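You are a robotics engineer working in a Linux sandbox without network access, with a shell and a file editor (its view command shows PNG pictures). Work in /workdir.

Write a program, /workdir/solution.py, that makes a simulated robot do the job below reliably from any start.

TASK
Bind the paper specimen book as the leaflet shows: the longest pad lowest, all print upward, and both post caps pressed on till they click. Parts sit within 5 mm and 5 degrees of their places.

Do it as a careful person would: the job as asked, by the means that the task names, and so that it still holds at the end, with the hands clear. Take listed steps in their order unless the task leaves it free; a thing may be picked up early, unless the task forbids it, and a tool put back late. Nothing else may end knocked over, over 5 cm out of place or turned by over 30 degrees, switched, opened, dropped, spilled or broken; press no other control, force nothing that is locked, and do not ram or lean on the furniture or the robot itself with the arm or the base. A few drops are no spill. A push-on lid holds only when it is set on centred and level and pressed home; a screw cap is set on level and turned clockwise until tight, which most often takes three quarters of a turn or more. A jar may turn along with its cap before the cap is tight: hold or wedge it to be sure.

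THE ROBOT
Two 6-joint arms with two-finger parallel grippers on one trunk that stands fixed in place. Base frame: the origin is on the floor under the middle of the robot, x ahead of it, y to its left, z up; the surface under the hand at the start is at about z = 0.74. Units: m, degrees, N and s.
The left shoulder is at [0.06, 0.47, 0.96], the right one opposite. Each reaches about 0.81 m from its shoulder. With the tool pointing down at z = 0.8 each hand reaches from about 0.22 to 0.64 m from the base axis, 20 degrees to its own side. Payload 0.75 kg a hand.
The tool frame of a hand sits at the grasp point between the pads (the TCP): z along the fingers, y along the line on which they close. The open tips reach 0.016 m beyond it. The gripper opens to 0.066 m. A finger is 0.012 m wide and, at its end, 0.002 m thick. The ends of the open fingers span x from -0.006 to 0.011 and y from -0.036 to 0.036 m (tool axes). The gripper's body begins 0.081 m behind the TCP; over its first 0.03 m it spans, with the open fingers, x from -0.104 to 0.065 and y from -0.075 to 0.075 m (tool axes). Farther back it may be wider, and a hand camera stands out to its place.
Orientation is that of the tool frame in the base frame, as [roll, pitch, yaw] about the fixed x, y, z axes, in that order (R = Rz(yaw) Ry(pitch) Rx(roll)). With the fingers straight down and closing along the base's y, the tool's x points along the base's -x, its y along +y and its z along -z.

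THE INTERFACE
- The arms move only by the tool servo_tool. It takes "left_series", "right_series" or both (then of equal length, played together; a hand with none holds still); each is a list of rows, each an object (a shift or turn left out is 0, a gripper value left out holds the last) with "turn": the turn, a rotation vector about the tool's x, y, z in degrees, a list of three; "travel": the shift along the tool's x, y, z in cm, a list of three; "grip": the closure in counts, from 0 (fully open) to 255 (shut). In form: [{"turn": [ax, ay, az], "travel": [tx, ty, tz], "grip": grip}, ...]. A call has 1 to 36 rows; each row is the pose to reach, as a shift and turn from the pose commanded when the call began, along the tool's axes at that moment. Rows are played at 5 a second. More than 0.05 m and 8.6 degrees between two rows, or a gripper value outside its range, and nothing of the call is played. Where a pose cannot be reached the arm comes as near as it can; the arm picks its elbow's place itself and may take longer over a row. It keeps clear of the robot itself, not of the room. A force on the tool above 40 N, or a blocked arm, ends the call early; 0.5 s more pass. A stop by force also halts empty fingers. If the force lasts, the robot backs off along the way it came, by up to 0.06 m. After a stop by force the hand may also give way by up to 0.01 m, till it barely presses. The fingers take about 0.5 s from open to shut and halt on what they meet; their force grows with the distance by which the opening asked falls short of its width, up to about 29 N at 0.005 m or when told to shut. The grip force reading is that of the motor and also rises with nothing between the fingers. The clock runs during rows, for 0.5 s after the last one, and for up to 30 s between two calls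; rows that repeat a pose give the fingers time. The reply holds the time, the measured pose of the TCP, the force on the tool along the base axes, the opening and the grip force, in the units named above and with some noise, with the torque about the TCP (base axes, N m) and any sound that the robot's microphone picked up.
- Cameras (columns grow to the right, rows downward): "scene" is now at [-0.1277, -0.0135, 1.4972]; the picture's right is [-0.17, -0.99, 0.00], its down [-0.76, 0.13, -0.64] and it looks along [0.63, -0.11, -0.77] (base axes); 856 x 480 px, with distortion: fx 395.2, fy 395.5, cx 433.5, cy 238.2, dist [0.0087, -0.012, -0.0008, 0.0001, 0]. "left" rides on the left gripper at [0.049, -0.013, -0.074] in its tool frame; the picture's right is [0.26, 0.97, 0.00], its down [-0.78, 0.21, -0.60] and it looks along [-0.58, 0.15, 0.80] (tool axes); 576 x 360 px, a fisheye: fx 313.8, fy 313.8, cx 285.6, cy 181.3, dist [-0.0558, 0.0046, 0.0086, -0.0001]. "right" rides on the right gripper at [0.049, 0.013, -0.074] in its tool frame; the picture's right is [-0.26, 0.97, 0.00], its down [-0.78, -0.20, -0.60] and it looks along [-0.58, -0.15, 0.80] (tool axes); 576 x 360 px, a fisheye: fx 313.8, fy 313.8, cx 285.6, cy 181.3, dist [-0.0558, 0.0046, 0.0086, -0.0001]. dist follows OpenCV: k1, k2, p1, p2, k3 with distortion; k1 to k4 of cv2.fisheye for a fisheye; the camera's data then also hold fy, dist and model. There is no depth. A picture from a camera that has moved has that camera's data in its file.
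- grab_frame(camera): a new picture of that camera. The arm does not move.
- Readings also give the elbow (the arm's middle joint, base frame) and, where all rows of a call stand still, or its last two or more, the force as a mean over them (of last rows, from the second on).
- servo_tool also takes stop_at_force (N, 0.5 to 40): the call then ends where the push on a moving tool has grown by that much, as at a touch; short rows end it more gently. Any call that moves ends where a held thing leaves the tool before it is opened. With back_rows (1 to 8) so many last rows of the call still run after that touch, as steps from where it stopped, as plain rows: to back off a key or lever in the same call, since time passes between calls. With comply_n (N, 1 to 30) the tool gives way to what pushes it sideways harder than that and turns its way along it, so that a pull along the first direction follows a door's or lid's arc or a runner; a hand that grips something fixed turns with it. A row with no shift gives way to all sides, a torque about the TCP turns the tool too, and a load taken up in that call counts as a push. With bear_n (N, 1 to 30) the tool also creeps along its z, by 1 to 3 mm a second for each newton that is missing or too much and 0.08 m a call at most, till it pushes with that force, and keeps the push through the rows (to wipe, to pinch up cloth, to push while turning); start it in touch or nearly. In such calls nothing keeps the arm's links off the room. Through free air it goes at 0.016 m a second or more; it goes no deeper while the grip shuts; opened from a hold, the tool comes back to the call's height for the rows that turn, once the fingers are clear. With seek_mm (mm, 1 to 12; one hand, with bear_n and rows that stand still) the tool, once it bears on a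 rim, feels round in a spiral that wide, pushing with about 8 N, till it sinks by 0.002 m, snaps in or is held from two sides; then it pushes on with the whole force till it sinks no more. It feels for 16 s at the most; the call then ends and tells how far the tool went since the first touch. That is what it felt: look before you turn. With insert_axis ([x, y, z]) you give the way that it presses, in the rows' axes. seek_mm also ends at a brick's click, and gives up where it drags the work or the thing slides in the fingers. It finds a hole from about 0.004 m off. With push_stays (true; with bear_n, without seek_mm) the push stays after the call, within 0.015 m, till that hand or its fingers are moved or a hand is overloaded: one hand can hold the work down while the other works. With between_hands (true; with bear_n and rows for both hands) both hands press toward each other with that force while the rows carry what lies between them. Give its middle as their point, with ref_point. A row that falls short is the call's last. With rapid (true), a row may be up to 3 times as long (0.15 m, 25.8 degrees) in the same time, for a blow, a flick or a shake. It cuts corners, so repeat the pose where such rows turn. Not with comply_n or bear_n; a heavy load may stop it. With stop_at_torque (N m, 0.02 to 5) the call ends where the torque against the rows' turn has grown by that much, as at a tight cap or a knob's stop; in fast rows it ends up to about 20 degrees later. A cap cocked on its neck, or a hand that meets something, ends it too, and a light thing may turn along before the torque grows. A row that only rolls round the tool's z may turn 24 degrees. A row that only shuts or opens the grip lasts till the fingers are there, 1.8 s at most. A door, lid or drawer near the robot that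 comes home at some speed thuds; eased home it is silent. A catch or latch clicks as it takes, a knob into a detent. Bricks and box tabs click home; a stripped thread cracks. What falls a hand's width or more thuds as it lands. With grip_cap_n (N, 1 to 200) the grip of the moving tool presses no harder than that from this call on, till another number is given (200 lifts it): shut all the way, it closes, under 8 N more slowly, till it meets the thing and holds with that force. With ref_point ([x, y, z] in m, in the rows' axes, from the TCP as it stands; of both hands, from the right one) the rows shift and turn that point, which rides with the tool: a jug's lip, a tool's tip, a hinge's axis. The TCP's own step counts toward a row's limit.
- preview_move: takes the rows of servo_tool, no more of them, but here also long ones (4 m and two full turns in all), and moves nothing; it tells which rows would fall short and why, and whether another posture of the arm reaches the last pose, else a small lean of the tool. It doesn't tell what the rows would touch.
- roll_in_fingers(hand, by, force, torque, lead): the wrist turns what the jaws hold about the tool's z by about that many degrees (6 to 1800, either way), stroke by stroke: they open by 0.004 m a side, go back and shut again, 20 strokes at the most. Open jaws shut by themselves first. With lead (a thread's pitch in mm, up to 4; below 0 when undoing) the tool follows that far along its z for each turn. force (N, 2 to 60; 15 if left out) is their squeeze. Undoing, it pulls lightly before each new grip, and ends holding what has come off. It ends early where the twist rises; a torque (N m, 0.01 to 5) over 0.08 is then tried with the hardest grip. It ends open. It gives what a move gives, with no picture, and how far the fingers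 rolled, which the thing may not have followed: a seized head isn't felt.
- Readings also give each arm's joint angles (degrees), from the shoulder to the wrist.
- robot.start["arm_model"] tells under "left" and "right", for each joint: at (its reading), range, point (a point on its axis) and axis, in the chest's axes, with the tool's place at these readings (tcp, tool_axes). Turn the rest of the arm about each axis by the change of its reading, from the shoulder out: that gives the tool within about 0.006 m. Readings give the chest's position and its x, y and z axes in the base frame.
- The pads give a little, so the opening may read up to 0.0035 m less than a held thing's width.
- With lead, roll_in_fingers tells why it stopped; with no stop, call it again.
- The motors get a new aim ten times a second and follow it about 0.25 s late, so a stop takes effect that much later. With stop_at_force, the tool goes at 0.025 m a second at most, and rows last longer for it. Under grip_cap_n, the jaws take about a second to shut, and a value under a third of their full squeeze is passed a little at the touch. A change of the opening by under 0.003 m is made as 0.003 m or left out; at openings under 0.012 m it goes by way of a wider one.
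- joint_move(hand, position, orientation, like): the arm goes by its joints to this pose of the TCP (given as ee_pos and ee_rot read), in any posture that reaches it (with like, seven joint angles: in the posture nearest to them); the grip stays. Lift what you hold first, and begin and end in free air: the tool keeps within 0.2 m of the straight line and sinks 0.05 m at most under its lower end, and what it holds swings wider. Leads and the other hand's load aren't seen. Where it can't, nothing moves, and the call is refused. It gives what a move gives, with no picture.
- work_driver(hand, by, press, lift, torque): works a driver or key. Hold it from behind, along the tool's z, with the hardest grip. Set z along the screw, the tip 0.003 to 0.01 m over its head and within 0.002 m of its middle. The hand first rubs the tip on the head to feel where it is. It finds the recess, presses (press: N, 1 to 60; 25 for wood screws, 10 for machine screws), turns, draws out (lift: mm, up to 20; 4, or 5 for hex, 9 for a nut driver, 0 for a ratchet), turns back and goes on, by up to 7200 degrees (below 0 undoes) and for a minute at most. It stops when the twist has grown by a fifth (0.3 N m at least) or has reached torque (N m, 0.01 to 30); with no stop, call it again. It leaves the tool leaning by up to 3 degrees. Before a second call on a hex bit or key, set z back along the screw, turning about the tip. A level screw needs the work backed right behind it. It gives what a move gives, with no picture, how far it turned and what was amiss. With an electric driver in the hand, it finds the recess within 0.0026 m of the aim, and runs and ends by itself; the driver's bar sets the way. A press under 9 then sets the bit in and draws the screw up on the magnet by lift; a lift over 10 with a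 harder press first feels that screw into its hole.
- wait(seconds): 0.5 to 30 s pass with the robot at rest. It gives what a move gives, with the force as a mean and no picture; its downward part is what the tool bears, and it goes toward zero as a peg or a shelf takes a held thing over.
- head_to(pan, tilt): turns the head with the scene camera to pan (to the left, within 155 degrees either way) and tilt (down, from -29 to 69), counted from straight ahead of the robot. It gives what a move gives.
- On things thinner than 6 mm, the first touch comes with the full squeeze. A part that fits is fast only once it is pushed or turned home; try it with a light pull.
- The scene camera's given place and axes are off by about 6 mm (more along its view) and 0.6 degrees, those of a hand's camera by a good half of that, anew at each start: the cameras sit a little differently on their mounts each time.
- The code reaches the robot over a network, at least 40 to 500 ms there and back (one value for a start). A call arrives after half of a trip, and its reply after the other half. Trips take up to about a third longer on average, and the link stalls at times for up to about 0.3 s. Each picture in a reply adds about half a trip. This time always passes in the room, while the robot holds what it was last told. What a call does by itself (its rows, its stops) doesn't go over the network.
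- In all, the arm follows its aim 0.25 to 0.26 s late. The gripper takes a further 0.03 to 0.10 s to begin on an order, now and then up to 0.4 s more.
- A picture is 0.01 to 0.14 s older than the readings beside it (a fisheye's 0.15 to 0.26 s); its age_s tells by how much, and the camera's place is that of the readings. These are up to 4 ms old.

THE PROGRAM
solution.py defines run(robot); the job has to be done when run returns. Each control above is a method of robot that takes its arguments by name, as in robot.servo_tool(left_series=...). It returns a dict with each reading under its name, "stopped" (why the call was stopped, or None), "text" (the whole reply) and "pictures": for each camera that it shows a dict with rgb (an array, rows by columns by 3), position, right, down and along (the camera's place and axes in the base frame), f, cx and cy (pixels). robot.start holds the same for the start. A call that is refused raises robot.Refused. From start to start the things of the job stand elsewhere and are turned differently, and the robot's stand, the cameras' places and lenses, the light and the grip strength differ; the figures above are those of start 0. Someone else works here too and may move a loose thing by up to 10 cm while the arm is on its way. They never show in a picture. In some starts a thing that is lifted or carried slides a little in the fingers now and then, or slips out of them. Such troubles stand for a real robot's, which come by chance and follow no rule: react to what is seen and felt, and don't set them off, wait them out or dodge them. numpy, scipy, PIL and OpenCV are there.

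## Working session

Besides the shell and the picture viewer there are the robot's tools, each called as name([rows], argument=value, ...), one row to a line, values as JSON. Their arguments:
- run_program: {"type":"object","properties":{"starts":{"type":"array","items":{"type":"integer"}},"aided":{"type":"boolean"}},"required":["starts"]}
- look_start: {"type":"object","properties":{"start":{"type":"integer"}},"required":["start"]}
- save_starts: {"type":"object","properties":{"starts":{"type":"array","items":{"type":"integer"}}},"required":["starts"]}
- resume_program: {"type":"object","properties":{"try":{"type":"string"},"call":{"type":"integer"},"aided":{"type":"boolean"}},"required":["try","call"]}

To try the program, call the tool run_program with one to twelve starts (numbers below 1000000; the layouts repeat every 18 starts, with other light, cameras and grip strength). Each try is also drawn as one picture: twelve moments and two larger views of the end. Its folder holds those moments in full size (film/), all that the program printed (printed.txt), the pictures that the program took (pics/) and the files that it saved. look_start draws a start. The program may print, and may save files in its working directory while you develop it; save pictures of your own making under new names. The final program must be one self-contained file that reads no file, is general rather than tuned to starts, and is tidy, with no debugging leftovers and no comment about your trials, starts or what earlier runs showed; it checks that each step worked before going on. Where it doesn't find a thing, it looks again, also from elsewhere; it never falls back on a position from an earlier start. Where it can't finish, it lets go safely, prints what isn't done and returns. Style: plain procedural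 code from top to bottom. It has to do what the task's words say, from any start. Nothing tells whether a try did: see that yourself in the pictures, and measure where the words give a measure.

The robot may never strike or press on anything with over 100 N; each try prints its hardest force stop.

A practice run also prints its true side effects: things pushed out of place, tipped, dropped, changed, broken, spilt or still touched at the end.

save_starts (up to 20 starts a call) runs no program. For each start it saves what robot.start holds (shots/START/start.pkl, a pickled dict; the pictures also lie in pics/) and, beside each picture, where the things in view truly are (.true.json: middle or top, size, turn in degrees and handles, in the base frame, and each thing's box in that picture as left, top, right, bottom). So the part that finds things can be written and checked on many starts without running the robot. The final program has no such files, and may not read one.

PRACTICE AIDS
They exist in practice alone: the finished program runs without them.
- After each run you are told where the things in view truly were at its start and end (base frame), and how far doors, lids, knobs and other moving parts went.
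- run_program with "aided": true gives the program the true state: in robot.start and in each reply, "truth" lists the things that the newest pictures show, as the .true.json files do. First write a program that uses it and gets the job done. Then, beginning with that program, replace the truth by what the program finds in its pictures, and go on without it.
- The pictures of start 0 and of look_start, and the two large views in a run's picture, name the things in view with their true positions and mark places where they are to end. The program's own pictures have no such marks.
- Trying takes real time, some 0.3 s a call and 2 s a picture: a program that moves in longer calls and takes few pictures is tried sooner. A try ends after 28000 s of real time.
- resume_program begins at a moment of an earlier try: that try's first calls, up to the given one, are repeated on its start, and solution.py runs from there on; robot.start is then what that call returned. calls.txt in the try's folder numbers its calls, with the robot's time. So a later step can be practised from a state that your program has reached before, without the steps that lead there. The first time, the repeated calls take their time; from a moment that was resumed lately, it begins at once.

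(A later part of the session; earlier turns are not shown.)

```bash
cd /workdir; cat src/p3.py src/p4.py
```

```text
# ---------------------------------------------------------------- surveying the table

CELL, MAP_CORNER, MAP_SHAPE = 2.5 * MM, np.array([0.0, -0.8]), (360, 640)
MAP = MAP_CORNER + CELL * np.moveaxis(np.indices(MAP_SHAPE), 0, -1)
STAND_FRONT, STAND_TOP = 0.175, 0.855
LEAFLET_WIDTH, LEAFLET_HEIGHT, LEAFLET_SLOPE = 0.42, 0.265, 2.0
# The cover may lie on its rest or on the table, and the bar's direction is hard to see.
LOOSER = {"cover": (1.3, 1.3, 30, 5, 5, 1.5), "bar": (1, 1, 1, 1, 1, 2.5)}


def on_map(grid, points):
    cell = np.clip((points[..., :2] - MAP_CORNER) / CELL + 0.5, 0, np.array(MAP_SHAPE) - 1)
    return grid[cell[..., 0].astype(int), cell[..., 1].astype(int)]


def lying(plans, height=TABLE):
    """Poses from an array of (x, y, yaw)."""
    poses = np.zeros(plans.shape[:-1] + (4, 4))
    poses[..., :3, :3] = spin_about(2, plans[..., 2])
    poses[..., :2, 3], poses[..., 2:, 3] = plans[..., :2], (height, 1)
    return poses


def outline(low, high, count=12):
    """Points round a rectangle."""
    xs, ys = np.linspace(low[0], high[0], count), np.linspace(low[1], high[1], count // 2)
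    return np.r_[lattice(xs, [low[1], high[1]], [0]), lattice([low[0], high[0]], ys, [0])]


def footprint(part, margin, counts=(12, 5)):
    return lattice(np.linspace(part.low[0] - margin, part.high[0] + margin, counts[0]),
                   np.linspace(part.low[1] - margin, part.high[1] + margin, counts[1]), [0])


def cells_under(T, low, high, margin=0.0):
    """The cells of the map under a box."""
    local = apply(inv(T), np.dstack([MAP, np.full(MAP_SHAPE, TABLE)]))[..., :2]
    return ((local > low[:2] - margin) & (local < high[:2] + margin)).all(-1)


def sort_colours(view):
    """Mark in a view the bare table, what is bright, and each layer's colour."""
    distances = {layer[0]: colour_distance(view, view.rgb, layer[4]) for layer in LAYERS}
    table = colour_distance(view, view.rgb, (0, 0, 0))
    nearest = np.minimum(table, np.min(list(distances.values()), 0))
    view.bare = (table <= nearest) & (table < 14)
    view.marks = {name: (d < np.minimum(table, 26)) & (d < nearest + 6)
                  for name, d in distances.items()}
    lighter = view.rgb - view.table
    view.bright = (lighter.min(2) > 18) & (np.ptp(lighter, axis=2) < 35)


def from_above(job, view, height, *images):
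    """Lay these images out on the map, as if all that they show were at this height."""
    eye = where(view.camera, job.x)
    pixels = project(view.picture, apply(inv(eye), np.dstack([MAP, np.full(MAP_SHAPE, height)])))
    over_stand = eye[0, 3] + (MAP[..., 0] - eye[0, 3]) * (eye[2, 3] - STAND_TOP) / (
        eye[2, 3] - height)
    shown = (MAP[..., 0] > STAND_FRONT) & ((over_stand > STAND_FRONT) | (eye[0, 3] > STAND_FRONT))
    return [sample(image * view.clear, pixels) * shown for image in images]


def best_place(rng, seeds, yaws, *terms):
    """The (x, y, yaw) at which each set of points gathers the most from its map, and that sum."""
    if not len(seeds):
        return None, 0.0
    seeds = rng.permutation(seeds)[:6000 // len(yaws), :2]
    plans = np.c_[np.repeat(seeds, len(yaws), 0), np.tile(yaws, len(seeds))]
    for scale in (1, 0.6, 0.3, 0.15, 0):
        score = sum(on_map(gain, apply(lying(plans), points)).mean(1) for gain, points in terms)
        leaders = plans[np.argsort(-score)[:8]]
        plans = np.repeat(leaders, 60, 0) + scale * rng.normal(0, (0.008, 0.008, 0.07), (480, 3))
        plans[::60] = leaders
    return leaders[0], score.max()


def leaflet_heights(job, points):
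    local = apply(inv(job.leaflet), points)
    height = np.clip(local[..., 0] * LEAFLET_SLOPE, 0, LEAFLET_HEIGHT)
    return TABLE + height * (np.abs(local[..., 1]) < LEAFLET_WIDTH / 2 + 0.01)


def locate_leaflet(job, view):
    """The pose of the middle of the leaflet's foot, with x pointing behind it, or None."""
    bright, bare = from_above(job, view, TABLE, view.bright, view.bare)
    seeds = MAP[(bright > 0.5) & (np.roll(bare, 4, 0) > 0.5) & (MAP[..., 0] > 0.5)]
    across = np.linspace(-0.5, 0.5, 40) * (LEAFLET_WIDTH - 0.01)
    around = np.r_[lattice([-0.003, -0.012], across, [0]),
                   lattice([0.003, 0.006], np.array([-0.52, 0.52]) * LEAFLET_WIDTH, [0])]
    plan, score = best_place(
        job.rng, seeds, np.arange(-30, 31, 3) * DEG, (0.5 * bare - bright, around),
        (np.maximum(bright, 0.6 - bare), lattice([0.003, 0.012, 0.02], across, [0])))
    return lying(plan) if score > 0.9 else None


def end_likeness(view, eye, part, T):
    """How much the picture looks as if the part's holes, or its posts, were where T puts them."""
    grey = view.rgb.mean(2)
    size = 2 * int(8 * MM * view.picture["f"] / norm(eye[:3, 3] - T[:3, 3])) + 3
    detail = np.abs(grey - cv2.medianBlur(np.uint8(grey), size))

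    def seen(*axes):
        return sample(detail, project(view.picture, apply(inv(eye) @ T, lattice(*axes))))

    near = np.arange(-3, 3.1, 1.5) * MM
    if part.kind == "board":
        return max(seen([dx], [dy - HOLE_Y, dy + HOLE_Y], np.arange(10, 66, 4) * MM).mean()
                   for dx in 2 * near for dy in 2 * near)
    holes = sum(seen(near, near + sign * HOLE_Y, [part.high[2]]).max() for sign in (-1, 1))
    return holes / 2 - 2 * seen(2 * near, 2 * near, [part.high[2]]).mean()


def end_for_end(part):
    return flat(part.low[0] + part.high[0], 0, 0, np.pi)


def open_spots(job, view, part, marked):
    """Those of the marked cells of the map at which a part may be looked for."""
    spots = np.c_[MAP[marked], np.full(marked.sum(), TABLE)]
    spots = spots[leaflet_heights(job, spots + (0.01, 0, 0)) <= TABLE]
    eye = where(view.camera, job.x)[:3, 3]
    return spots if part.bound else spots[~hidden(job, job.x, eye, spots, part, 3 * MM)]


def locate_cap(job, view, cap):
    """The pose of a cap, from its glint amid bare table, or None. Its last place comes first."""
    grey, bare = from_above(job, view, TABLE + CAP_HEIGHT, view.rgb.mean(2), view.bare)
    detail = grey - cv2.medianBlur(np.uint8(grey), 21)
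    glint, plain = np.clip(detail / 40, 0, 1), bare * (np.abs(detail) < 15)
    dark = np.clip(-cv2.erode(detail, np.ones((3, 3))) / 25, 0, 1)
    last = norm(MAP - where(cap, job.x)[:2, 3], axis=2) < 12 * MM
    plan, score = best_place(
        job.rng, open_spots(job, view, cap, glint > 0.6), [0],
        (glint * (1 + 0.3 * last), ring(SIDE, 0, 2 * MM, 8)["point"]),
        (0.7 * dark, ring(SIDE, 0, 10 * MM, 16)["point"]),
        (-1.5 * np.clip(detail / 20 - 0.5, 0, 1), ring(SIDE, 0, 13 * MM, 16)["point"]),
        (plain - 1, ring(SIDE, 0, 21 * MM, 24)["point"]))
    return lying(plan) if score > 1 else None


def locate_layer(job, view, part, level, book=None):
    """The pose of a layer from its colour and shape, or None. Bound pads show as steps.

    Given the book's cells, it is looked for only there, where it has less bare table round it.
    """
    own, bare, shown = from_above(job, view, level + part.high[2], view.marks[part.name],
                                  view.bare & ~view.bright, True)
    half, middle = (part.high - part.low) / 2, (part.low[0] + part.high[0]) / 2
    terms = [(gain, np.concatenate([outline(-half - d * MM, half + d * MM) for d in margins]))
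             for gain, margins in ((own - bare + 0.5 * (1 - shown), (0, -8)),
                                   (0.5 * bare - own + 0.3 * (1 - shown), (4, 9)))]
    steps = job.parts[1:job.parts.index(part)] if part.bound else []
    for pad in steps:
        colour, = from_above(job, view, TABLE + pad.seat + pad.high[2], view.marks[pad.name])
        strip = lattice(pad.high[0] - middle - np.r_[4, 9, 14] * MM, np.arange(-2, 3) * 0.01, [0])
        terms.append(((colour - 0.3) / len(steps), strip))
    seeds = open_spots(job, view, part, own > 0.5) if book is None else MAP[book & (own > 0.5)]
    yaws = yaw_of(where(part, job.x)) + np.arange(-80, 91, 10) * DEG
    plan, score = best_place(job.rng, seeds, yaws, *terms)
    if score < (0.82 if book is None else 0.65):
        return None
    T = lying(plan, level) @ pose((-middle, 0, 0))
    ways = [T] if part.bound and part is not job.board else [T, T @ end_for_end(part)]
    return max(ways, key=lambda way: end_likeness(view, where(view.camera, job.x), part, way))


def locate_part(job, view, part):
    """The pose of a loose part, or None. One that was dropped may lie on the book."""
    if part.kind == "cap":
        return locate_cap(job, view, part)
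    if part.dropped and (part.kind, job.top.kind) != ("cover", "board"):
        book = cells_under(where(job.board, job.x), job.board.low, job.board.high)
        found = locate_layer(job, view, part, where(job.top, job.x)[2, 3] + job.top.high[2], book)
        part.on_book = found is not None and on_map(book, apply(found, (part.low + part.high) / 2))
        if part.on_book:
            return found
    return locate_layer(job, view, part, TABLE + (part.kind == "cover") * REST_HEIGHT / 2)


def seen_at(job, view, part, T):
    """Take a part to lie where a view shows it, so that it shares the error of that camera."""
    assume(job, part, T, LYING * LOOSER.get(part.kind, 1))
    ray = T[:3, 3] - where(view.camera, job.x)[:3, 3]
    motion = sensitivity(view.camera, job.x)
    shift = motion[:3] + np.cross(motion[3:].T, T[:3, 3]).T
    link = np.eye(len(job.x))
    link[part.slot[:3]] += T[:3, :3].T @ (shift - np.outer(ray, shift[2]) / ray[2])
    job.P = link @ job.P @ link.T


def bare_table(job, view):
    """The map of the largest even stretch of the table's colour."""
    change = cv2.morphologyEx(view.scaled[1], cv2.MORPH_GRADIENT, np.ones((3, 3))).max(2)
    bare = from_above(job, view, TABLE, view.bare & (change < 12))[0] > 0.9
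    _, labels, sizes, _ = cv2.connectedComponentsWithStats(np.uint8(bare), connectivity=4)
    return labels == 1 + sizes[1:, cv2.CC_STAT_AREA].argmax()


def command(job, name, **arguments):
    """Call the robot, and listen whether a cap snaps on, or pops off again."""
    try:
        reply = getattr(job.robot, name)(**arguments)
    except job.robot.Refused as refusal:
        raise Setback(f"the robot refused: {refusal}") from refusal
    for sound in re.findall("snap|click|pop", str(reply.get("heard"))):
        job.clicked = sound != "pop"
    return reply


def take_picture(job, camera):
    """A new view from a camera, whose place is noted."""
    arm = camera.parent
    name = arm.name if arm else "scene"
    picture = command(job, "grab_frame", camera=name)["pictures"][name]
    if arm:
        note_pose(job, arm, picture_pose(picture) @ inv(camera.anchor))
    else:
        camera.anchor = picture_pose(picture)
    return new_view(job, picture, camera)


def agrees(part, found, believed):
    """Whether a part was found where it was believed, either way round. The book shows roughly."""
    if part.kind == "cap":
        return norm((found - believed)[:2, 3]) < 10 * MM
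    middle = (part.low + part.high) / 2
    turn = abs((inv(believed) @ found)[1, 0]) * part.high[0]
    shift = norm((apply(found, middle) - apply(believed, middle))[:2])
    return max(shift, turn) < (25 if part.bound else 10) * MM


def top_leaf(job):
    """The topmost long layer of what is bound so far."""
    return [part for part in job.parts if part.bound and part.kind not in ("bar", "cap")][-1]


def find_book(job, view):
    layer = top_leaf(job)
    found = locate_layer(job, view, layer, TABLE + layer.seat)
    if found is not None and not (job.board.known and agrees(layer, found, where(layer, job.x))):
        seen_at(job, view, job.board, raised(found, -layer.seat))
        job.board.tries.clear()


def find_parts(job, view, parts):
    """Find these loose parts. One that doesn't show, or is tilted, is taken to be where it was."""
    eye = where(view.camera, job.x)[:3, 3]
    earlier = {part: where(part, job.x) for part in parts if part.known}
    for part in parts:
        part.known = False
    for part, T in earlier.items():
        covered = hidden(job, job.x, eye, apply(raised(T, part.high[2]), footprint(part, 0)))
        part.known = covered.mean() > 0.3 or tilt_of(T) > 5 * DEG
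    for part in [part for part in parts if not part.known]:
        found = locate_part(job, view, part)
        if found is not None:
            if part in earlier and agrees(part, found, earlier[part]):
                found = earlier[part]
            else:
                part.tries.clear()
            seen_at(job, view, part, found)
    for part in earlier:
        part.known = True


def survey(job):
    """Look over the table with the head camera."""
    view = take_picture(job, job.head)
    sort_colours(view)
    leaflet = locate_leaflet(job, view)
    job.leaflet, job.table = job.leaflet if leaflet is None else leaflet, bare_table(job, view)
    if job.leaflet is None:
        raise Setback("the leaflet is not to be seen")
    find_book(job, view)
    find_parts(job, view, [part for part in job.parts if not part.bound])


def match_anew(job, view, part):
    """Match a part that may have been pushed a little, or lie the other way round or askew."""
    if part.parent and not part.bound:
        loosen(job, part, spread(4, 5))
        return match_body(job, view, part)
    body = job.board if part.bound and part.kind != "cap" else part
    T, parent, usual = where(body, job.x), body.parent, LYING * LOOSER.get(body.kind, 1)
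    starts = [(flat(x * MM, y * MM, 0), usual)
              for x, y in ((0, 0), (14, 0), (-14, 0), (0, 10), (0, -10))]
    if body.kind in ("pad", "cover") or body is job.top is job.board:
        starts.append((end_for_end(body), usual))
    if body.kind in ("pad", "cover", "bar"):
        starts.append((flat(0, 0, 4 * MM), ASKEW))
    for start, sigma in starts:
        assume(job, body, T @ start, sigma, parent)
        fit = match_body(job, view, part, anew=True)
        if fit and start[0, 0] < 0:
            raise Setback(f"the {part.name} lies the other way round")
        if fit:
            return fit
    assume(job, body, T, LYING, parent)
    body.known = parent is not None


def look(job, arm, *wanted):
    """Match what a hand's camera shows. Raises if a wanted part is not where it was."""
    view = take_picture(job, arm.camera)
    if arm.grip == 0:
        match_body(job, view, arm.fingers)
    for part in wanted:
        if not (match_body(job, view, part) or match_anew(job, view, part)):
            raise Setback(f"the {part.name} is not where it was")
    others = {part: edges_in_view(job, view, part) * (1 + 3 * (part is job.top))
              for part in job.parts if part.known and part not in wanted and part.kind != "cap"}
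    others = [part for part in sorted(others, key=others.get, reverse=True) if others[part] > 40]
    return sum(bool(match_body(job, view, part)) for part in others[:4])


# ---------------------------------------------------------------- moving the arms

JOINT_LOW = np.array([-170, -60, 14, -170, 5, -173]) * DEG
JOINT_HIGH = np.array([170, 80.5, 160, 170, 124, 173]) * DEG
JOINT_STIFFNESS = 190  # N m per radian, of the shoulder and of the elbow
FINGERTIPS = np.array([TIP_X, 0, TIP_Z])


def readings_for(job, arm, T):
    """The joint readings at which the tool truly is at T, or at each of an array of poses."""
    own = job.x[arm.slot]
    q = joints_for(arm, T @ inv(nudge(own[9:])))
    return q - joint_errors(q, own)


def leeway(q):
    """Degrees that the joints keep from their limits; the shoulder's count double."""
    return (np.minimum(q - JOINT_LOW, JOINT_HIGH - q) * (1, 2, 1, 1, 1, 1)).min(-1) / DEG


def joint_aims(arm, q, way):
    """The aims that overcome weight and friction, for joints that go this way or stay (0)."""
    radius = wrist_radius(q)
    weight = np.array([0, -2.91 * radius, -0.32, 0, 0, 0])
    friction = np.array([0.17, 0.3 + 1.85 * radius, 0.44, 0.1, 0.2, 0.3])
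    return q + (weight + way * friction) * DEG + (arm.lag * [1 - way, 1 + way]).sum(0) / 2


def take_reply(job, arm, reply):
    note_pose(job, arm, read_pose(reply, arm.name))
    arm.opening, arm.load = reply[arm.name + "_opening"], reply[arm.name + "_contact_force"][2]
    arm.parked = False


def send(job, arm, aims):
    """Play these aims as rows, split up to keep within the limits on rows and calls."""
    poses, last = [], arm.aim
    for aim in aims:
        step = as_six(inv(last) @ aim)
        count = int(max(norm(step[:3]) / 0.045, norm(step[3:]) / (8 * DEG))) + 1
        poses += [last @ nudge(step * (k + 1) / count) for k in range(count)]
        last = aim
    while poses:
        rows = []
        for aim in poses[:36]:
            step = as_six(inv(arm.aim) @ aim)
            if norm(step[3:]) > 150 * DEG:
                break
            rows.append({"travel": (100 * step[:3]).tolist(), "turn": (step[3:] / DEG).tolist(),
                         "grip": arm.grip})
        reply = command(job, "servo_tool", **{arm.name + "_series": rows})
        take_reply(job, arm, reply)
        arm.aim, poses = poses[len(rows) - 1], poses[len(rows):]
        if reply["stopped"]:
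            arm.aim = forward(arm, arm.q)
            raise Setback(f"the {arm.name} arm was stopped: {reply['stopped']}")


def reset_aim(job, arm):
    """Make sure of the aim from which the rows count, by a move in the joints."""
    angles = Rotation.from_matrix(arm.aim[:3, :3]).as_euler("xyz", degrees=True)
    with suppress(Setback):
        take_reply(job, arm, command(job, "joint_move", hand=arm.name, orientation=angles.tolist(),
                                     position=arm.aim[:3, 3].tolist()))


def line(arm, start, end, step):
    """Poses along a straight line, turning the way that the wrist's range allows."""
    first, last = joints_for(arm, start), joints_for(arm, end)
    turn = np.abs(last - first)[3:].max() + abs(last[0] - first[0])
    count = int(max(norm(end[:3, 3] - start[:3, 3]) / step, turn / (7.5 * DEG))) + 1
    return [pose(start[:3, 3] + share * (end[:3, 3] - start[:3, 3]),
                 forward(arm, first + share * (last - first))[:3, :3])
            for share in np.arange(1, count + 1) / count]


def follow(job, arm, readings):
    """Lead the joints through these readings and come to rest at the last."""
    if leeway(readings[-1]) < -2:
        raise Setback(f"the {arm.name} arm does not reach that far")
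    aims, reached = [], arm.q
    for q in readings:
        turns = np.abs(q - reached) > np.array([0.15, 0.15, 0.15, 0.3, 0.2, 0.5]) * DEG
        arm.way = np.where(turns, np.sign(q - reached), arm.way)
        reached = np.where(turns, q, reached)
        aims.append(forward(arm, joint_aims(arm, q, arm.way)))
    send(job, arm, aims + aims[-1:] * 2)


def move(job, arm, T, step=0.015):
    follow(job, arm, readings_for(job, arm, np.array(line(arm, where(arm, job.x), T, step))))


def shoulder_turn(arm, point, drop):
    """The turn of the joints by which the shoulder alone lowers a point."""
    return np.eye(6)[1] * drop / norm(point[:2] - arm.shoulder[:2])


def come_down(job, arm, T):
    """Stop just above T, each joint turning steadily one way, and learn how the joints lag."""
    end, top = (readings_for(job, arm, raised(T, height)) - shoulder_turn(arm, T[:3, 3], 5 * MM)
                for height in (0, 5 * MM))
    top -= np.where([0, 1, 1, 0, 1, 0], np.sign(end - top), 1) * DEG
    follow(job, arm, [top, top] + list(np.linspace(top, end, 7)))
    arm.lag += 0.4 * np.clip(end - arm.q, -0.6 * DEG, 0.6 * DEG) * [arm.way < 0, arm.way > 0]


def inch(job, arm, turn, extra=0.0):
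    """Turn some joints a little, while friction holds the others."""
    q, arm.way = arm.q, np.zeros(6)
    still, going = joint_aims(arm, q, arm.way), joint_aims(arm, q + turn, np.sign(turn)) + extra
    aims = [still + share * (going - still) for share in (0.5, 0.7, 0.85, 1, 1)]
    send(job, arm, [forward(arm, aim) for aim in aims + [joint_aims(arm, q + turn, arm.way)]])


def dip(job, arm, spot, height):
    """Bring a spot of the tool to this height by the shoulder alone, or gently to a touch."""
    for _ in range(2):
        now = apply(where(arm, job.x), spot)
        if abs(now[2] - height) > 0.8 * MM:
            turn = shoulder_turn(arm, now, now[2] - height)
            inch(job, arm, turn, 0.08 * DEG * np.sign(turn))


def land(job, arm, T, spot, within, beyond=0.0):
    """From just above, bring a spot of the tool to where it is at T, and on beyond that.

    Azimuth and wrist correct the place, and the shoulder alone makes the last of the way.
    """
    goal, extra, joints = apply(T, spot), np.zeros((2, 6)), np.eye(6)[[0, 4, 1]]
    for _ in range(8):
        q, now = arm.q, apply(where(arm, job.x), spot)
        J = np.array([apply(forward(arm, q + 1e-6 * axis) - forward(arm, q), spot) / 1e-6
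                      for axis in joints]).T
        turns = np.linalg.solve(J, goal - now)[:2]
        errors = np.abs(turns) * norm(J[:, :2], axis=0)
        if norm(errors) < within:
            break
        if norm(errors) > 12 * MM:
            raise Setback(f"the {arm.name} arm does not follow its aim")
        turn = (turns * (errors > 0.6 * within)) @ joints[:2]
        ways = np.array([turn < 0, turn > 0])
        inch(job, arm, turn, (extra * ways).sum(0) - 0.04 * DEG * np.sign(turn) * joints[0])
        stuck = np.abs(arm.q - q) < 0.3 * np.abs(turn)
        extra += ways * (0.5 * (q + turn - arm.q) + 0.04 * DEG * np.sign(turn) * stuck)
    dip(job, arm, spot, goal[2] - beyond)


def press_till_click(job, arm, limit):
    """Push down ever harder, up to a limit in N, and ease off again without springing back.

    Only the shoulder and the elbow are loaded, so that the fingers keep their place.
    """
    reach = norm(apply(forward(arm, arm.q), FINGERTIPS)[:2] - arm.shoulder[:2])
    levers = np.array([0, reach, reach - UPPER_ARM * np.sin(arm.q[1]), 0, 0, 0])
    for _ in range(12):
        if job.clicked or arm.load > limit - 1.5:
            break
        aim, more = joints_for(arm, arm.aim), min(7, limit - arm.load) * levers / JOINT_STIFFNESS
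        send(job, arm, [forward(arm, aim + share * more) for share in (0.35, 0.7, 1, 1, 1)])
    arm.way = np.sign(levers)
    send(job, arm, [forward(arm, joint_aims(arm, arm.q, arm.way))] * 3)


def set_opening(job, arm, opening):
    arm.grip = int(round(255 * (1 - opening / FULL_OPENING)))
    send(job, arm, [arm.aim] * 5)
```

```bash
cd /workdir; cat src/p5.py
```

```text
# ---------------------------------------------------------------- planning

HOVER = 0.075
BODY_POINTS = np.r_[lattice(np.linspace(-0.045, 0.065, 5), np.linspace(-0.075, 0.075, 7), [-0.081]),
                    lattice([-0.104, -0.075], np.linspace(-0.05, 0.05, 5), [-0.095])]


def finger_points(width=FULL_OPENING):
    """Points on the fingers on their way from fully open to this width."""
    back = np.r_[0, 10, 20, 35, 50, 65, 80] * MM
    return np.concatenate([finger_corners(opening, sign, back, flare=0.48)
                           for opening in np.arange(FULL_OPENING, width - MM, -0.014)
                           for sign in (-1, 1)])


def obstacles(job, left_out=(), as_bound=()):
    """Maps of the heights that the fingers, and the body of the hand, have to keep above."""
    heights = leaflet_heights(job, np.dstack([MAP, np.full(MAP_SHAPE, TABLE)]))
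    parts = [part for part in job.parts + [job.rest] if part.known and part not in left_out]
    boxes = [(raised(where(job.board, job.x), part.seat) if part in as_bound
              else where(part, job.x), part.low, part.high) for part in parts]
    if job.board in parts:
        posts = np.array([POST_RADIUS, HOLE_Y + POST_RADIUS, POST_TOP])
        boxes.append((where(job.board, job.x), -posts, posts))
    for T, low, high in boxes:
        inside = cells_under(T, low, high)
        heights[inside] = np.maximum(heights[inside], T[2, 3] + high[2])
    near, far = (cv2.dilate(heights, cv2.getStructuringElement(cv2.MORPH_ELLIPSE, (size, size)))
                 for size in (5, 13))
    near[near <= TABLE], far = 0, far + 0.01
    near[MAP[..., 0] < STAND_FRONT] = far[MAP[..., 0] < STAND_FRONT] = STAND_TOP
    return Record(fingers=near, body=far)


def clear_of(heights, poses, points, margin=0.0):
    points = apply(poses, points)
    return (points[..., 2] > on_map(heights, points) + margin).all(1)


def ease(job, arm, part, tools, heights, above=HOVER):
    """The joints' leeway at these tool poses and above them; zero where the hand has no room."""
    fingers = finger_points(min((part.high - part.low)[:2]))
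    room = np.maximum(0, np.minimum(leeway(readings_for(job, arm, tools)),
                                    leeway(readings_for(job, arm, raised(tools, above)))))
    for grid, points in ((heights.body, BODY_POINTS), (heights.fingers, fingers)):
        room[room > 0] *= clear_of(grid, tools[room > 0], points)
    return room


def new_grip(part, use, along, turn=0, pitch=0):
    """A place for the fingertips on a part: astride it, or on top of it to drag it."""
    height = {"cap": 3 * MM, "bar": 1.5 * MM, "pad": 1.5 * MM}.get(part.kind, -2 * MM)
    if use == "drag" or part.on_book:
        height = part.high[2] * (1 if use == "drag" else 0.4)
    tool = pose((along, 0, height + 5.5 * MM * abs(np.sin(pitch * DEG))),
                pointing_down(turn * DEG, pitch * DEG)) @ pose(-FINGERTIPS)
    off_middle = abs(along - (part.low[0] + part.high[0]) / 2)
    return Record(use=use, tool=tool, turn=turn * DEG, key=(use, along, turn, pitch),
                  width=(part.high - part.low)[int(turn % 180 == 0)],
                  cost=abs(pitch + 5) / 25 + 30 * off_middle + 4 * (use == "drag"))


def grips_for(part, use):
    """All grips by which a part can be bound, carried or dragged."""
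    middle, length = (part.low[0] + part.high[0]) / 2, part.high[0] - part.low[0]
    if use == "bind":
        if part.kind in ("cap", "bar"):
            return [new_grip(part, use, 0, turn)
                    for turn in range(0, 360, 30 if part.kind == "cap" else 180)]
        return [new_grip(part, use, 4 * MM + 0.1 * max(0, length - 0.1))]
    if use == "drag":
        end = max(0, length / 2 - 0.02)
        return [new_grip(part, use, middle + shift, turn, pitch) for shift in {0, -end, end}
                for turn in range(0, 360, 30) for pitch in (-35, -20, 20, 35, 47)
                if part.kind not in ("cap", "cover") and not part.on_book]
    turns = range(0, 360, {"cap": 30, "bar": 90}.get(part.kind, 180))
    shifts = [0] if length < 0.05 else [0, -0.2 * length, 0.2 * length]
    return [new_grip(part, use, middle + shift, turn, pitch) for shift in shifts for turn in turns
            for pitch in (0, -18, 18, -35, 35, 47)
            if part.kind != "board" or (shift >= 0 and pitch * np.cos(turn * DEG) <= 0)]


def binding_ease(job, arm, boards, heights):
    """How freely an arm can work at the posts, for each of these poses of the board."""
    corners = [pose((x, y, z), pointing_down(0)) @ pose(-FINGERTIPS)
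               for x, y, z in ((0.02, 0, 0.004), (0, -HOLE_Y, 0.06), (0, HOLE_Y, 0.06))]
    return np.min([ease(job, arm, job.board, boards @ tool, heights, 0.095 - tool[2, 3] + TIP_Z)
                   for tool in corners], 0)


def binders(job):
    """The arms that can work at the posts where the board now lies."""
    heights = obstacles(job, job.parts + [job.rest])
    return [arm for arm in job.arms if arm is job.board.binder
            or binding_ease(job, arm, where(job.board, job.x)[None], heights)[0] > 10]


def strain(room):
    return 12 / np.maximum(room, 1e-3)


def usable_grips(job, part, use, arms, heights):
    """The arms and grips that get at a part where it lies, each with its cost."""
    grips, found = grips_for(part, use), []
    tools = where(part, job.x) @ np.array([grip.tool for grip in grips]).reshape(-1, 4, 4)
    for arm in arms:
        for grip, room in zip(grips, ease(job, arm, part, tools, heights)):
            failures = part.tries[arm.name, grip.key]
            if room > 3 and failures < 3:
                found.append((grip.cost + strain(room) + 2 * failures, arm, grip))
    return sorted(found, key=lambda option: option[0])


def work_left(job, part, places, heights):
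    """A cost for what is still to do before a part can be bound from each of these places."""
    def best(use, arms):
        return np.max([ease(job, arm, part, places @ grip.tool, heights)
                       for arm in arms for grip in grips_for(part, use)
                       if use == "bind" or grip.key[2] % 90 == 0], 0)

    if part is job.board:
        arms = job.arms
        ready = np.max([binding_ease(job, arm, places, heights) for arm in arms], 0) - 14
    else:
        arms = binders(job) or job.arms
        ready = best("bind", arms) - 7
    middles = apply(places, [(part.low + part.high) / 2])[:, 0]
    distance = np.min([norm(middles - arm.shoulder, axis=1) for arm in job.arms], 0)
    return np.min([strain(ready) * (1 + 3 * (part is job.board)),
                   10 + strain(best("carry", arms) - 7),
                   20 + strain(best("carry", job.arms) - 7), 40 * distance + 10], 0)


def free_places(job, part, heights, margin):
    """A sample of poses in which a part would lie on bare table, with a margin round it.

    The place where it now lies is free too, except for the cover, which may hide its rest.
    """
    own = cells_under(where(part, job.x), part.low, part.high, 0.015)
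    rest = cells_under(where(job.rest, job.x), job.rest.low, job.rest.high, 0.005)
    free = job.table & ~own & ~rest if part.kind == "cover" else job.table | own
    free &= heights.fingers == 0
    places = lying(job.rng.uniform((0.24, -0.45, -np.pi), (0.62, 0.45, np.pi), (150000, 3)))
    for counts in ((2, 2), (4, 3), (18, 7)):
        places = places[on_map(free, apply(places, footprint(part, margin, counts))).all(1)]
    return places[:3000]


def drag_places(job, part, heights):
    """A sample of poses to which a part can be slid in a straight line."""
    shifts = lying(job.rng.uniform((-0.1, -0.1, 0), (0.1, 0.1, 0), (600, 3)), 0)
    now = where(part, job.x)
    for share in np.linspace(0.3, 1, 8):
        points = apply(now, footprint(part, 2 * MM, (18, 7))) + share * shifts[:, None, :3, 3]
        shifts = shifts[((on_map(heights.fingers, points) == 0) & (points[..., 0] > 0.23)).all(1)]
    return shifts @ now


def going_with(job, part):
    """What does not count as an obstacle when this part is taken."""
    if part.bound:
        return [other for other in job.parts if other.bound]
    return [part, job.rest] if part.kind == "cover" else [part]


def plan_shift(job, part, aside=False):
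    """The cost, arm, grip and place of the move that brings a part nearest to being bound.

    A part that is put aside keeps out of the middle, where things go from arm to arm.
    """
    heights, now, plans = obstacles(job, going_with(job, part)), where(part, job.x), []
    for use, margin, penalty in (("carry", 0.015, 0), ("carry", 0.004, 2), ("drag", 0, 0)):
        options = usable_grips(job, part, use, job.arms, heights)
        if not options or any(plan[0] < 4 + penalty for plan in plans):
            continue
        places = (drag_places(job, part, heights) if use == "drag"
                  else free_places(job, part, heights, margin))
        if len(places):
            way = apply(places - now, footprint(part, 0, (2, 2)))
            left = work_left(job, part, places, heights) + 5 * norm(way, axis=2).max(1) + penalty
            off_middle = np.abs(apply(places, footprint(part, 0, (5, 2)))[..., 1]).min(1)
            left += aside * 150 * np.maximum(0, 0.16 - off_middle)
            for cost, arm, grip in options[:24]:
                total = cost + left + strain(ease(job, arm, part, places @ grip.tool, heights) - 3)
                plans.append((total.min(), arm, grip, places[total.argmin()]))
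    return min([plan for plan in plans if plan[0] < 100], key=lambda plan: plan[0], default=None)


def plan_step(job):
    """The next thing to do: a part, an arm, a grip, and a place for it unless it is bound."""
    loose = [part for part in job.parts if not part.bound and part.known]
    part = loose[0] if binders(job) else job.board
    for later in loose[1:] if part is not job.board else ():
        in_turn = obstacles(job, [later], job.parts[:job.parts.index(later)])
        if later.on_book or not usable_grips(job, later, "carry", job.arms, in_turn) and (
                usable_grips(job, later, "carry", job.arms, obstacles(job, [later]))):
            plan = plan_shift(job, later, aside=True)
            if plan:
                return (later,) + plan[1:]
    heights = obstacles(job, going_with(job, part))
    if part is not job.board:
        for _, arm, grip in usable_grips(job, part, "bind", binders(job), heights):
            return part, arm, grip, None
    plan = plan_shift(job, part)
    if plan and work_left(job, part, plan[3][None], heights)[0] < max(
            9, work_left(job, part, where(part, job.x)[None], heights)[0] - 1):
        return (part,) + plan[1:]
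    target = (where(part, job.x)[:3, 3] + (0.35, 0, TABLE)) / 2 if plan is None else (0.35, 0, 0)
    for other in sorted(loose, key=lambda other: norm(where(other, job.x)[:3, 3] - target)):
        clearing = other is not part and other.kind != "cover" and plan_shift(job, other, True)
        if clearing and norm(clearing[3][:3, 3] - where(other, job.x)[:3, 3]) > 0.08:
            return (other,) + clearing[1:]
    raise Setback(f"no arm gets at the {part.name}")


def lifted(job, arm, T, level):
    """T, raised towards this level as far as the arm reaches."""
    options = np.array([raised(T, h) for h in np.linspace(0, max(0, level - T[2, 3]), 12)])
    return options[np.flatnonzero(np.r_[True, leeway(readings_for(job, arm, options[1:])) > 1])[-1]]


def plan_route(job, arm, goal):
    """The lowest clear way up, across and down, turning nearer to the shoulder if need be."""
    start, heights, points = where(arm, job.x), obstacles(job, [arm.held]), finger_points()
    if arm.held:
        points = np.r_[points, apply(inv(start) @ where(arm.held, job.x), footprint(arm.held, 0))]
    for level in np.arange(0.845, 1.0, 0.025):
        first, last = lifted(job, arm, start, level), lifted(job, arm, goal, level)
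        ends = joints_for(arm, np.array([first, last]))
        azimuth = ends[:, 0].mean()
        for radius in (0, 0.48, 0.4, 0.32):
            spot = np.r_[arm.shoulder[:2] + radius * spin_about(2, azimuth)[:2, 0], level]
            turning = [pose(spot, pointing_down(azimuth - spin)) for spin in ends[:, 5] if radius]
            stops = [first] + turning + [last]
            way = np.concatenate([line(arm, a, b, 0.03 if arm.held else 0.04)
                                  for a, b in zip(stops, stops[1:])])
            if (clear_of(heights.body, way, points, 0.012).all()
                    and clear_of(heights.body, way, BODY_POINTS, 0.01).all()
                    and leeway(readings_for(job, arm, way)).min() > -1):
                return np.concatenate([line(arm, start, first, 0.015), way,
                                       line(arm, last, goal, 0.02)])
    raise Setback(f"the {arm.name} arm has no clear way")


def travel(job, arm, goal):
    if arm.parked:
        reset_aim(job, arm)
    follow(job, arm, readings_for(job, arm, plan_route(job, arm, goal)))
```

```bash
cd /workdir; cat src/p6.py
```

```text
# ---------------------------------------------------------------- handling the parts

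def park(job, arm):
    """Take a hand out of the head camera's view."""
    if not arm.parked:
        T = pose((0.28, np.sign(arm.shoulder[1]) * 0.55, 1.05), pointing_down(0))
        if job.leaflet is None:
            move(job, arm, T, 0.03)
        else:
            travel(job, arm, T)
        arm.parked = True


def go_to_lookout(job, arm, radius, inward, turn):
    """Hold the hand's camera high over the table, this many degrees towards the middle."""
    azimuth = -np.sign(arm.shoulder[1]) * inward * DEG
    spot = np.r_[arm.shoulder[:2] + radius * spin_about(2, azimuth)[:2, 0], 0.92]
    travel(job, arm, pose(spot, pointing_down(azimuth * (1 - turn), -15 * DEG)))


def calibrate(job, arm):
    """Learn the errors of an arm from the parts, before it goes near to any."""
    matches = 0
    for radius, inward, turn in ((0.42, 35, 0), (0.44, 55, 2), (0.48, 45, 1), (0.4, 10, -3)):
        if matches < 8:
            go_to_lookout(job, arm, radius, inward, turn)
            matches += look(job, arm)
    if matches < 3:
        raise Setback(f"the {arm.name} hand's camera makes out no parts")
    arm.calibrated = True


def search(job, part):
    """Look for a part with the hands' cameras."""
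    for arm in job.arms:
        for radius, inward in ((0.45, 55), (0.52, 30), (0.45, 0), (0.33, 35)):
            go_to_lookout(job, arm, radius, inward, 0)
            view = take_picture(job, arm.camera)
            sort_colours(view)
            if part is job.board:
                find_book(job, view)
            else:
                find_parts(job, view, [part])
            if part.known:
                return
        park(job, arm)
    raise Setback(f"the {part.name} is nowhere to be seen")


def allow_slip(job, arm, shift):
    """The held part may have slid between the fingers, and turned about the line through them."""
    frame = inv(where(arm.held, job.x)) @ where(arm, job.x) @ pose(FINGERTIPS - (0, 0, 3 * MM))
    loosen(job, arm.held, shift * spread([1, 0.2, 1], [0.45, 3, 0.45]), frame)


def tool_for(job, arm, T):
    """The tool pose that puts the held part at T."""
    return T @ inv(where(arm.held, job.x)) @ where(arm, job.x)


def rise(job, arm, height):
    now = where(arm, job.x)
    move(job, arm, lifted(job, arm, now, now[2, 3] + height), 0.01)


def reach_for(job, arm, part, grip):
    """Look a part over on the way down, and stop with the fingertips just above their place.

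    A hand that leans far back on its camera sees the part only if it comes along the fingers.
    """
    shown = job.top if part.bound else part
    part.tries[arm.name, grip.key] += 1
    tool = where(part, job.x) @ grip.tool
    travel(job, arm, tool @ pose((0, 0, HOVER / tool[2, 2])) if tool[2, 0] < -0.4
           else raised(tool, HOVER))
    look(job, arm, shown)
    move(job, arm, raised(where(part, job.x) @ grip.tool, 0.022))
    look(job, arm, shown)
    tool = where(part, job.x) @ grip.tool
    follow(job, arm, readings_for(job, arm, np.array(
        [raised(tool, height * MM) for height in (18, 16, 13, 10, 8, 6, 4.5, 3)])))


def take(job, arm, part, grip):
    """Grip a part and lift it. A cap shows its distance poorly, so the table is felt first."""
    reach_for(job, arm, part, grip)
    tool = where(part, job.x) @ grip.tool
    land(job, arm, tool, FINGERTIPS, 1.5 * MM, 10 * MM * (part.kind == "cap"))
    if part.kind == "cap":
        note_touch(job, arm, finger_points(), part.anchor[2, 3])
        dip(job, arm, FINGERTIPS, apply(tool, FINGERTIPS)[2])
    set_opening(job, arm, 0)
    if abs(arm.opening - grip.width + 1 * MM) > 3 * MM:
        raise Setback(f"the fingers missed the {part.name}")
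    origin, tool = where(part, job.x), where(arm, job.x)
    arm.held, arm.hold = part, Record(origin=origin, tool=inv(origin) @ tool, opening=arm.opening)
    if part.kind == "cover" and origin[2, 3] > TABLE + REST_HEIGHT / 2:
        assume(job, job.rest, origin, LYING)
    alike = flat(0, 0, 0, grip.turn * (grip.use == "bind"))
    if part.kind == "cap":
        between = pose((*apply(tool, FINGERTIPS)[:2], origin[2, 3]), origin[:3, :3])
        assume(job, part, between @ alike, spread([1.5, 0.3, 0.3], 0.5), arm)
    else:
        assume(job, part, origin @ alike, spread([1.5, 1.5, 0.5], [0.5, 0.5, 1.5]), arm)
    rise(job, arm, 0.03)


def let_go(job, arm, opening=FULL_OPENING):
    part, arm.held = arm.held, None
    assume(job, part, where(part, job.x), LYING)
    set_opening(job, arm, opening)


def put_down(job, arm, T):
    part, tool = arm.held, T @ arm.hold.tool
    travel(job, arm, raised(tool, 0.03))
    move(job, arm, raised(tool, 0.006), 0.006)
    land(job, arm, tool, FINGERTIPS, 3 * MM, 2 * MM)
    let_go(job, arm)
    assume(job, part, T, LYING)
    rise(job, arm, 0.04)


def drag(job, arm, part, grip, T):
    """Press two fingertips on a part and slide it over the table."""
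    reach_for(job, arm, part, grip)
    set_opening(job, arm, 0.012 if part.kind == "bar" else 0.028)
    press = raised(where(part, job.x) @ grip.tool, -6 * MM)
    move(job, arm, press, 0.003)
    poses = line(arm, press, raised(T @ grip.tool, -6 * MM), 0.006)
    follow(job, arm, readings_for(job, arm, np.array(poses)))
    assume(job, part, T, LYING)
    rise(job, arm, 0.04)
    set_opening(job, arm, FULL_OPENING)


# ---------------------------------------------------------------- binding

def in_book(job, part):
    return inv(where(job.board, job.x)) @ where(part, job.x)


def over_posts(job, arm, height, back=0.0):
    return tool_for(job, arm, where(job.board, job.x) @ pose((back, arm.held.side, height)))


def look_at_both(job, arm, looseness, *wanted):
    """See how the held part and the book now stand to each other."""
    allow_slip(job, arm, looseness * (0.15 if arm.held.kind == "cap" else 1))
    loosen(job, job.board, spread([1, 1, 0], [0, 0, 1]) * looseness)
    look(job, arm, arm.held, *wanted)
    if tilt_of(inv(where(arm, job.x) @ pose(R=pointing_down(0)))
               @ where(arm.held, job.x)) > 16 * DEG:
        raise Setback(f"the {arm.held.name} has slipped in the fingers")


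def view_book(job, arm):
    """Look at the book with an empty hand above its posts, for it may have slid."""
    tool = pose((0, 0, POST_TOP + 0.03), pointing_down(0)) @ pose(-FINGERTIPS)
    travel(job, arm, where(job.board, job.x) @ tool)
    loosen(job, job.board, spread([4, 4, 0], [0, 0, 3]))
    look(job, arm, top_leaf(job))
    job.board.binder = arm


def has_entered(job, arm):
    look_at_both(job, arm, 1)
    return in_book(job, arm.held)[2, 3] < POST_TOP - 2.3 * MM or job.clicked


def enter_posts(job, arm):
    """Get the held part's holes over the tips of the posts. After misses, aim a little aside."""
    part = arm.held
    travel(job, arm, over_posts(job, arm, POST_TOP + 0.02, 0.012))
    for aside in ((0, 0), (0, 0), (0.8, 0), (-0.8, 0), (0, 0.8), (0, -0.8), (1.5, 0), (-1.5, 0)):
        offset = pose(where(job.board, job.x)[:3, :2] @ aside * MM)
        look_at_both(job, arm, 2, job.top)
        come_down(job, arm, offset @ over_posts(job, arm, POST_TOP))
        look_at_both(job, arm, 0.2)
        holes = (inv(where(arm, job.x)) @ where(part, job.x))[:3, 3]
        land(job, arm, offset @ over_posts(job, arm, POST_TOP), holes, 0.4 * MM, 4.5 * MM)
        if has_entered(job, arm):
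            return
        dip(job, arm, holes, TABLE + POST_TOP - 5.5 * MM)
        if has_entered(job, arm):
            return
        if part.kind == "cap":
            allow_slip(job, arm, 1)
            note_touch(job, part, [(0, 0, 0)], TABLE + POST_TOP)
        rise(job, arm, 0.012)
        move(job, arm, over_posts(job, arm, POST_TOP + 0.02, 0.012))
    raise Setback(f"the {part.name} does not go on the posts")


def assume_seated(job, part):
    part.bound = True
    assume(job, part, where(job.board, job.x) @ pose((0, part.side, part.seat)),
           spread([0.2, 0.2, 0.2], [0.1, 0.1, 0.7]), job.board)


def add_to_book(job, arm, opening):
    part = arm.held
    let_go(job, arm, opening)
    assume_seated(job, part)


def holds_on(arm):
    return arm.held is not None and arm.opening > arm.hold.opening - 4 * MM


def check_flat(job, arm, part):
    """See from above whether the topmost layer lies flat on the one below."""
    loosen(job, job.board, spread([1.5, 1.5, 0], [0, 0, 1.5]))
    loosen(job, part, spread([0, 0, 2], [1, 2, 1]))
    try:
        look(job, arm, part)
        T = in_book(job, part)
    finally:
        assume_seated(job, part)
    part.home = abs(T[2, 3] - part.seat) < 3.5 * MM and tilt_of(T) < 4 * DEG
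    if not part.home:
        raise Setback(f"the {part.name} does not lie flat")


def thread(job, arm):
    """Lower the held layer down the posts on to the book, and let go of it."""
    part = arm.held
    enter_posts(job, arm)
    tips = apply(inv(where(part, job.x)) @ where(arm, job.x), FINGERTIPS)
    height = part.seat + max(0, 0.5 * MM - tips[2])
    with suppress(Setback):
        for _ in range(3):
            if in_book(job, part)[2, 3] > height + 2.5 * MM:
                move(job, arm, over_posts(job, arm, height), 0.004)
    add_to_book(job, arm, FULL_OPENING)
    job.top.rim, part.rim = layer_rim(job.top, posts=False), layer_rim(part, posts=True)
    job.top = part
    rise(job, arm, TABLE + POST_TOP + 0.02 - apply(where(arm, job.x), FINGERTIPS)[2])
    check_flat(job, arm, part)


def fit_cap(job, arm):
    """Set the held cap on its post and press it on. Once there, it is never lifted again."""
    cap, on_post = arm.held, False
    try:
        enter_posts(job, arm)
        on_post = True
        press_till_click(job, arm, 22)
    finally:
        if on_post or job.clicked:
            add_to_book(job, arm, 0.03)
            cap.home = job.clicked
    rise(job, arm, 0.04)
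    set_opening(job, arm, FULL_OPENING)


def press_home(job, arm, part):
    """Press a part that sits on the posts from above, with the fingers shut."""
    view_book(job, arm)
    part.tries["press"] += 1
    spot = (0.026 * (part.kind in ("pad", "cover")), part.side, part.seat + part.high[2] + 2 * MM)
    tool = where(job.board, job.x) @ pose(spot, pointing_down(0)) @ pose(-FINGERTIPS)
    move(job, arm, raised(tool, POST_TOP + 0.03 - spot[2]))
    set_opening(job, arm, 0)
    move(job, arm, raised(tool, 0.012), 0.006)
    come_down(job, arm, tool)
    try:
        land(job, arm, tool, FINGERTIPS, 1 * MM, 5 * MM)
        if part.kind == "cap":
            press_till_click(job, arm, 34)
    finally:
        part.home = job.clicked
    rise(job, arm, POST_TOP + 0.03 - spot[2])
    set_opening(job, arm, FULL_OPENING)
    if part.kind != "cap":
        check_flat(job, arm, part)
    elif not part.home:
        raise Setback(f"the {part.name} does not click")


# ---------------------------------------------------------------- the job

def note_drop(job, arm):
    """A pad that fell over the posts may hang on their tips. Anything else is looked for."""
    part = arm.held
    let_go(job, arm)
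    part.known, part.dropped = False, part is not job.board
    off_posts = in_book(job, part)[:2, 3]
    if part.kind == "pad" and norm(off_posts) < LEAD + POST_RADIUS:
        hanging = pose((*off_posts / 2, POST_TOP - 6 * MM), spin_about(1, 10 * DEG))
        assume(job, part, where(job.board, job.x) @ hanging, ASKEW)
        part.on_book = True


def recover(job, arm):
    """Put back what a hand holds, open it and lift it."""
    try:
        if holds_on(arm):
            rise(job, arm, max(0.02, TABLE + POST_TOP + 0.02 - where(arm.held, job.x)[2, 3]))
            reset_aim(job, arm)
            put_down(job, arm, arm.hold.origin)
    except Setback as setback:
        print("While putting back:", setback)
    if arm.held:
        note_drop(job, arm)
    if not arm.parked:
        set_opening(job, arm, FULL_OPENING)
        rise(job, arm, 0.06)
        reset_aim(job, arm)


def still_to_do(job):
    return [part for part in job.parts if not part.home and part.tries["press"] < 3]


def next_step(job):
    """Look over the table, and then bind, press or shift one part."""
    job.clicked = False
    for arm in job.arms:
        park(job, arm)
    survey(job)
    for arm in job.arms:
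        if not arm.calibrated:
            return calibrate(job, arm)
    due = still_to_do(job)[0]
    for part in (job.board, due):
        if not part.known:
            search(job, part)
            for arm in job.arms:
                park(job, arm)
    if due.bound and binders(job):
        return press_home(job, binders(job)[0], due)
    part, arm, grip, place = plan_step(job)
    if grip.use == "drag":
        return drag(job, arm, part, grip, place)
    if grip.use == "bind" and (job.board.binder is not arm or part.kind == "cap"):
        view_book(job, arm)
    take(job, arm, part, grip)
    if grip.use == "carry":
        put_down(job, arm, place)
        part.tries.clear()
    elif part.kind == "cap":
        fit_cap(job, arm)
    else:
        thread(job, arm)


def run(robot):
    """Go step by step, and after a setback start the step afresh."""
    job = new_job(robot)
    robot.head_to(pan=0, tilt=50)
    setbacks = 0
    for _ in range(150):
        if not still_to_do(job) or setbacks > 20:
            break
        try:
            next_step(job)
        except (Setback, np.linalg.LinAlgError) as setback:
            print("Setback:", setback)
            setbacks += 1
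            for arm in job.arms:
                with suppress(Setback):
                    recover(job, arm)
    for arm in job.arms:
        with suppress(Setback):
            park(job, arm)
    missing = [part.name for part in job.parts if not part.home]
    print("Not in place: " + ", ".join(missing) if missing else "The book is bound.")
```

```bash
cd /workdir; cp -r src src_r31; cat src/p?.py > solution.py; python -m pyflakes solution.py 2>&1 | head; python -c "import ast;ast.parse(open('solution.py').read());print('ok')"; grep -n "truth\|open(\|imwrite\|pickle" solution.py; sleep 420; cat /tmp/fuzz1.txt; pgrep -f fuzz.py
```

```text
python3.13: No module named pyflakes
ok
(118, '23:110', ('pink pad', [0.535, 0.092], np.float64(0.607), -89), 'ok', 21, [('blue pad', 'right', 'carry', 47)])
10871
10880
10881
```

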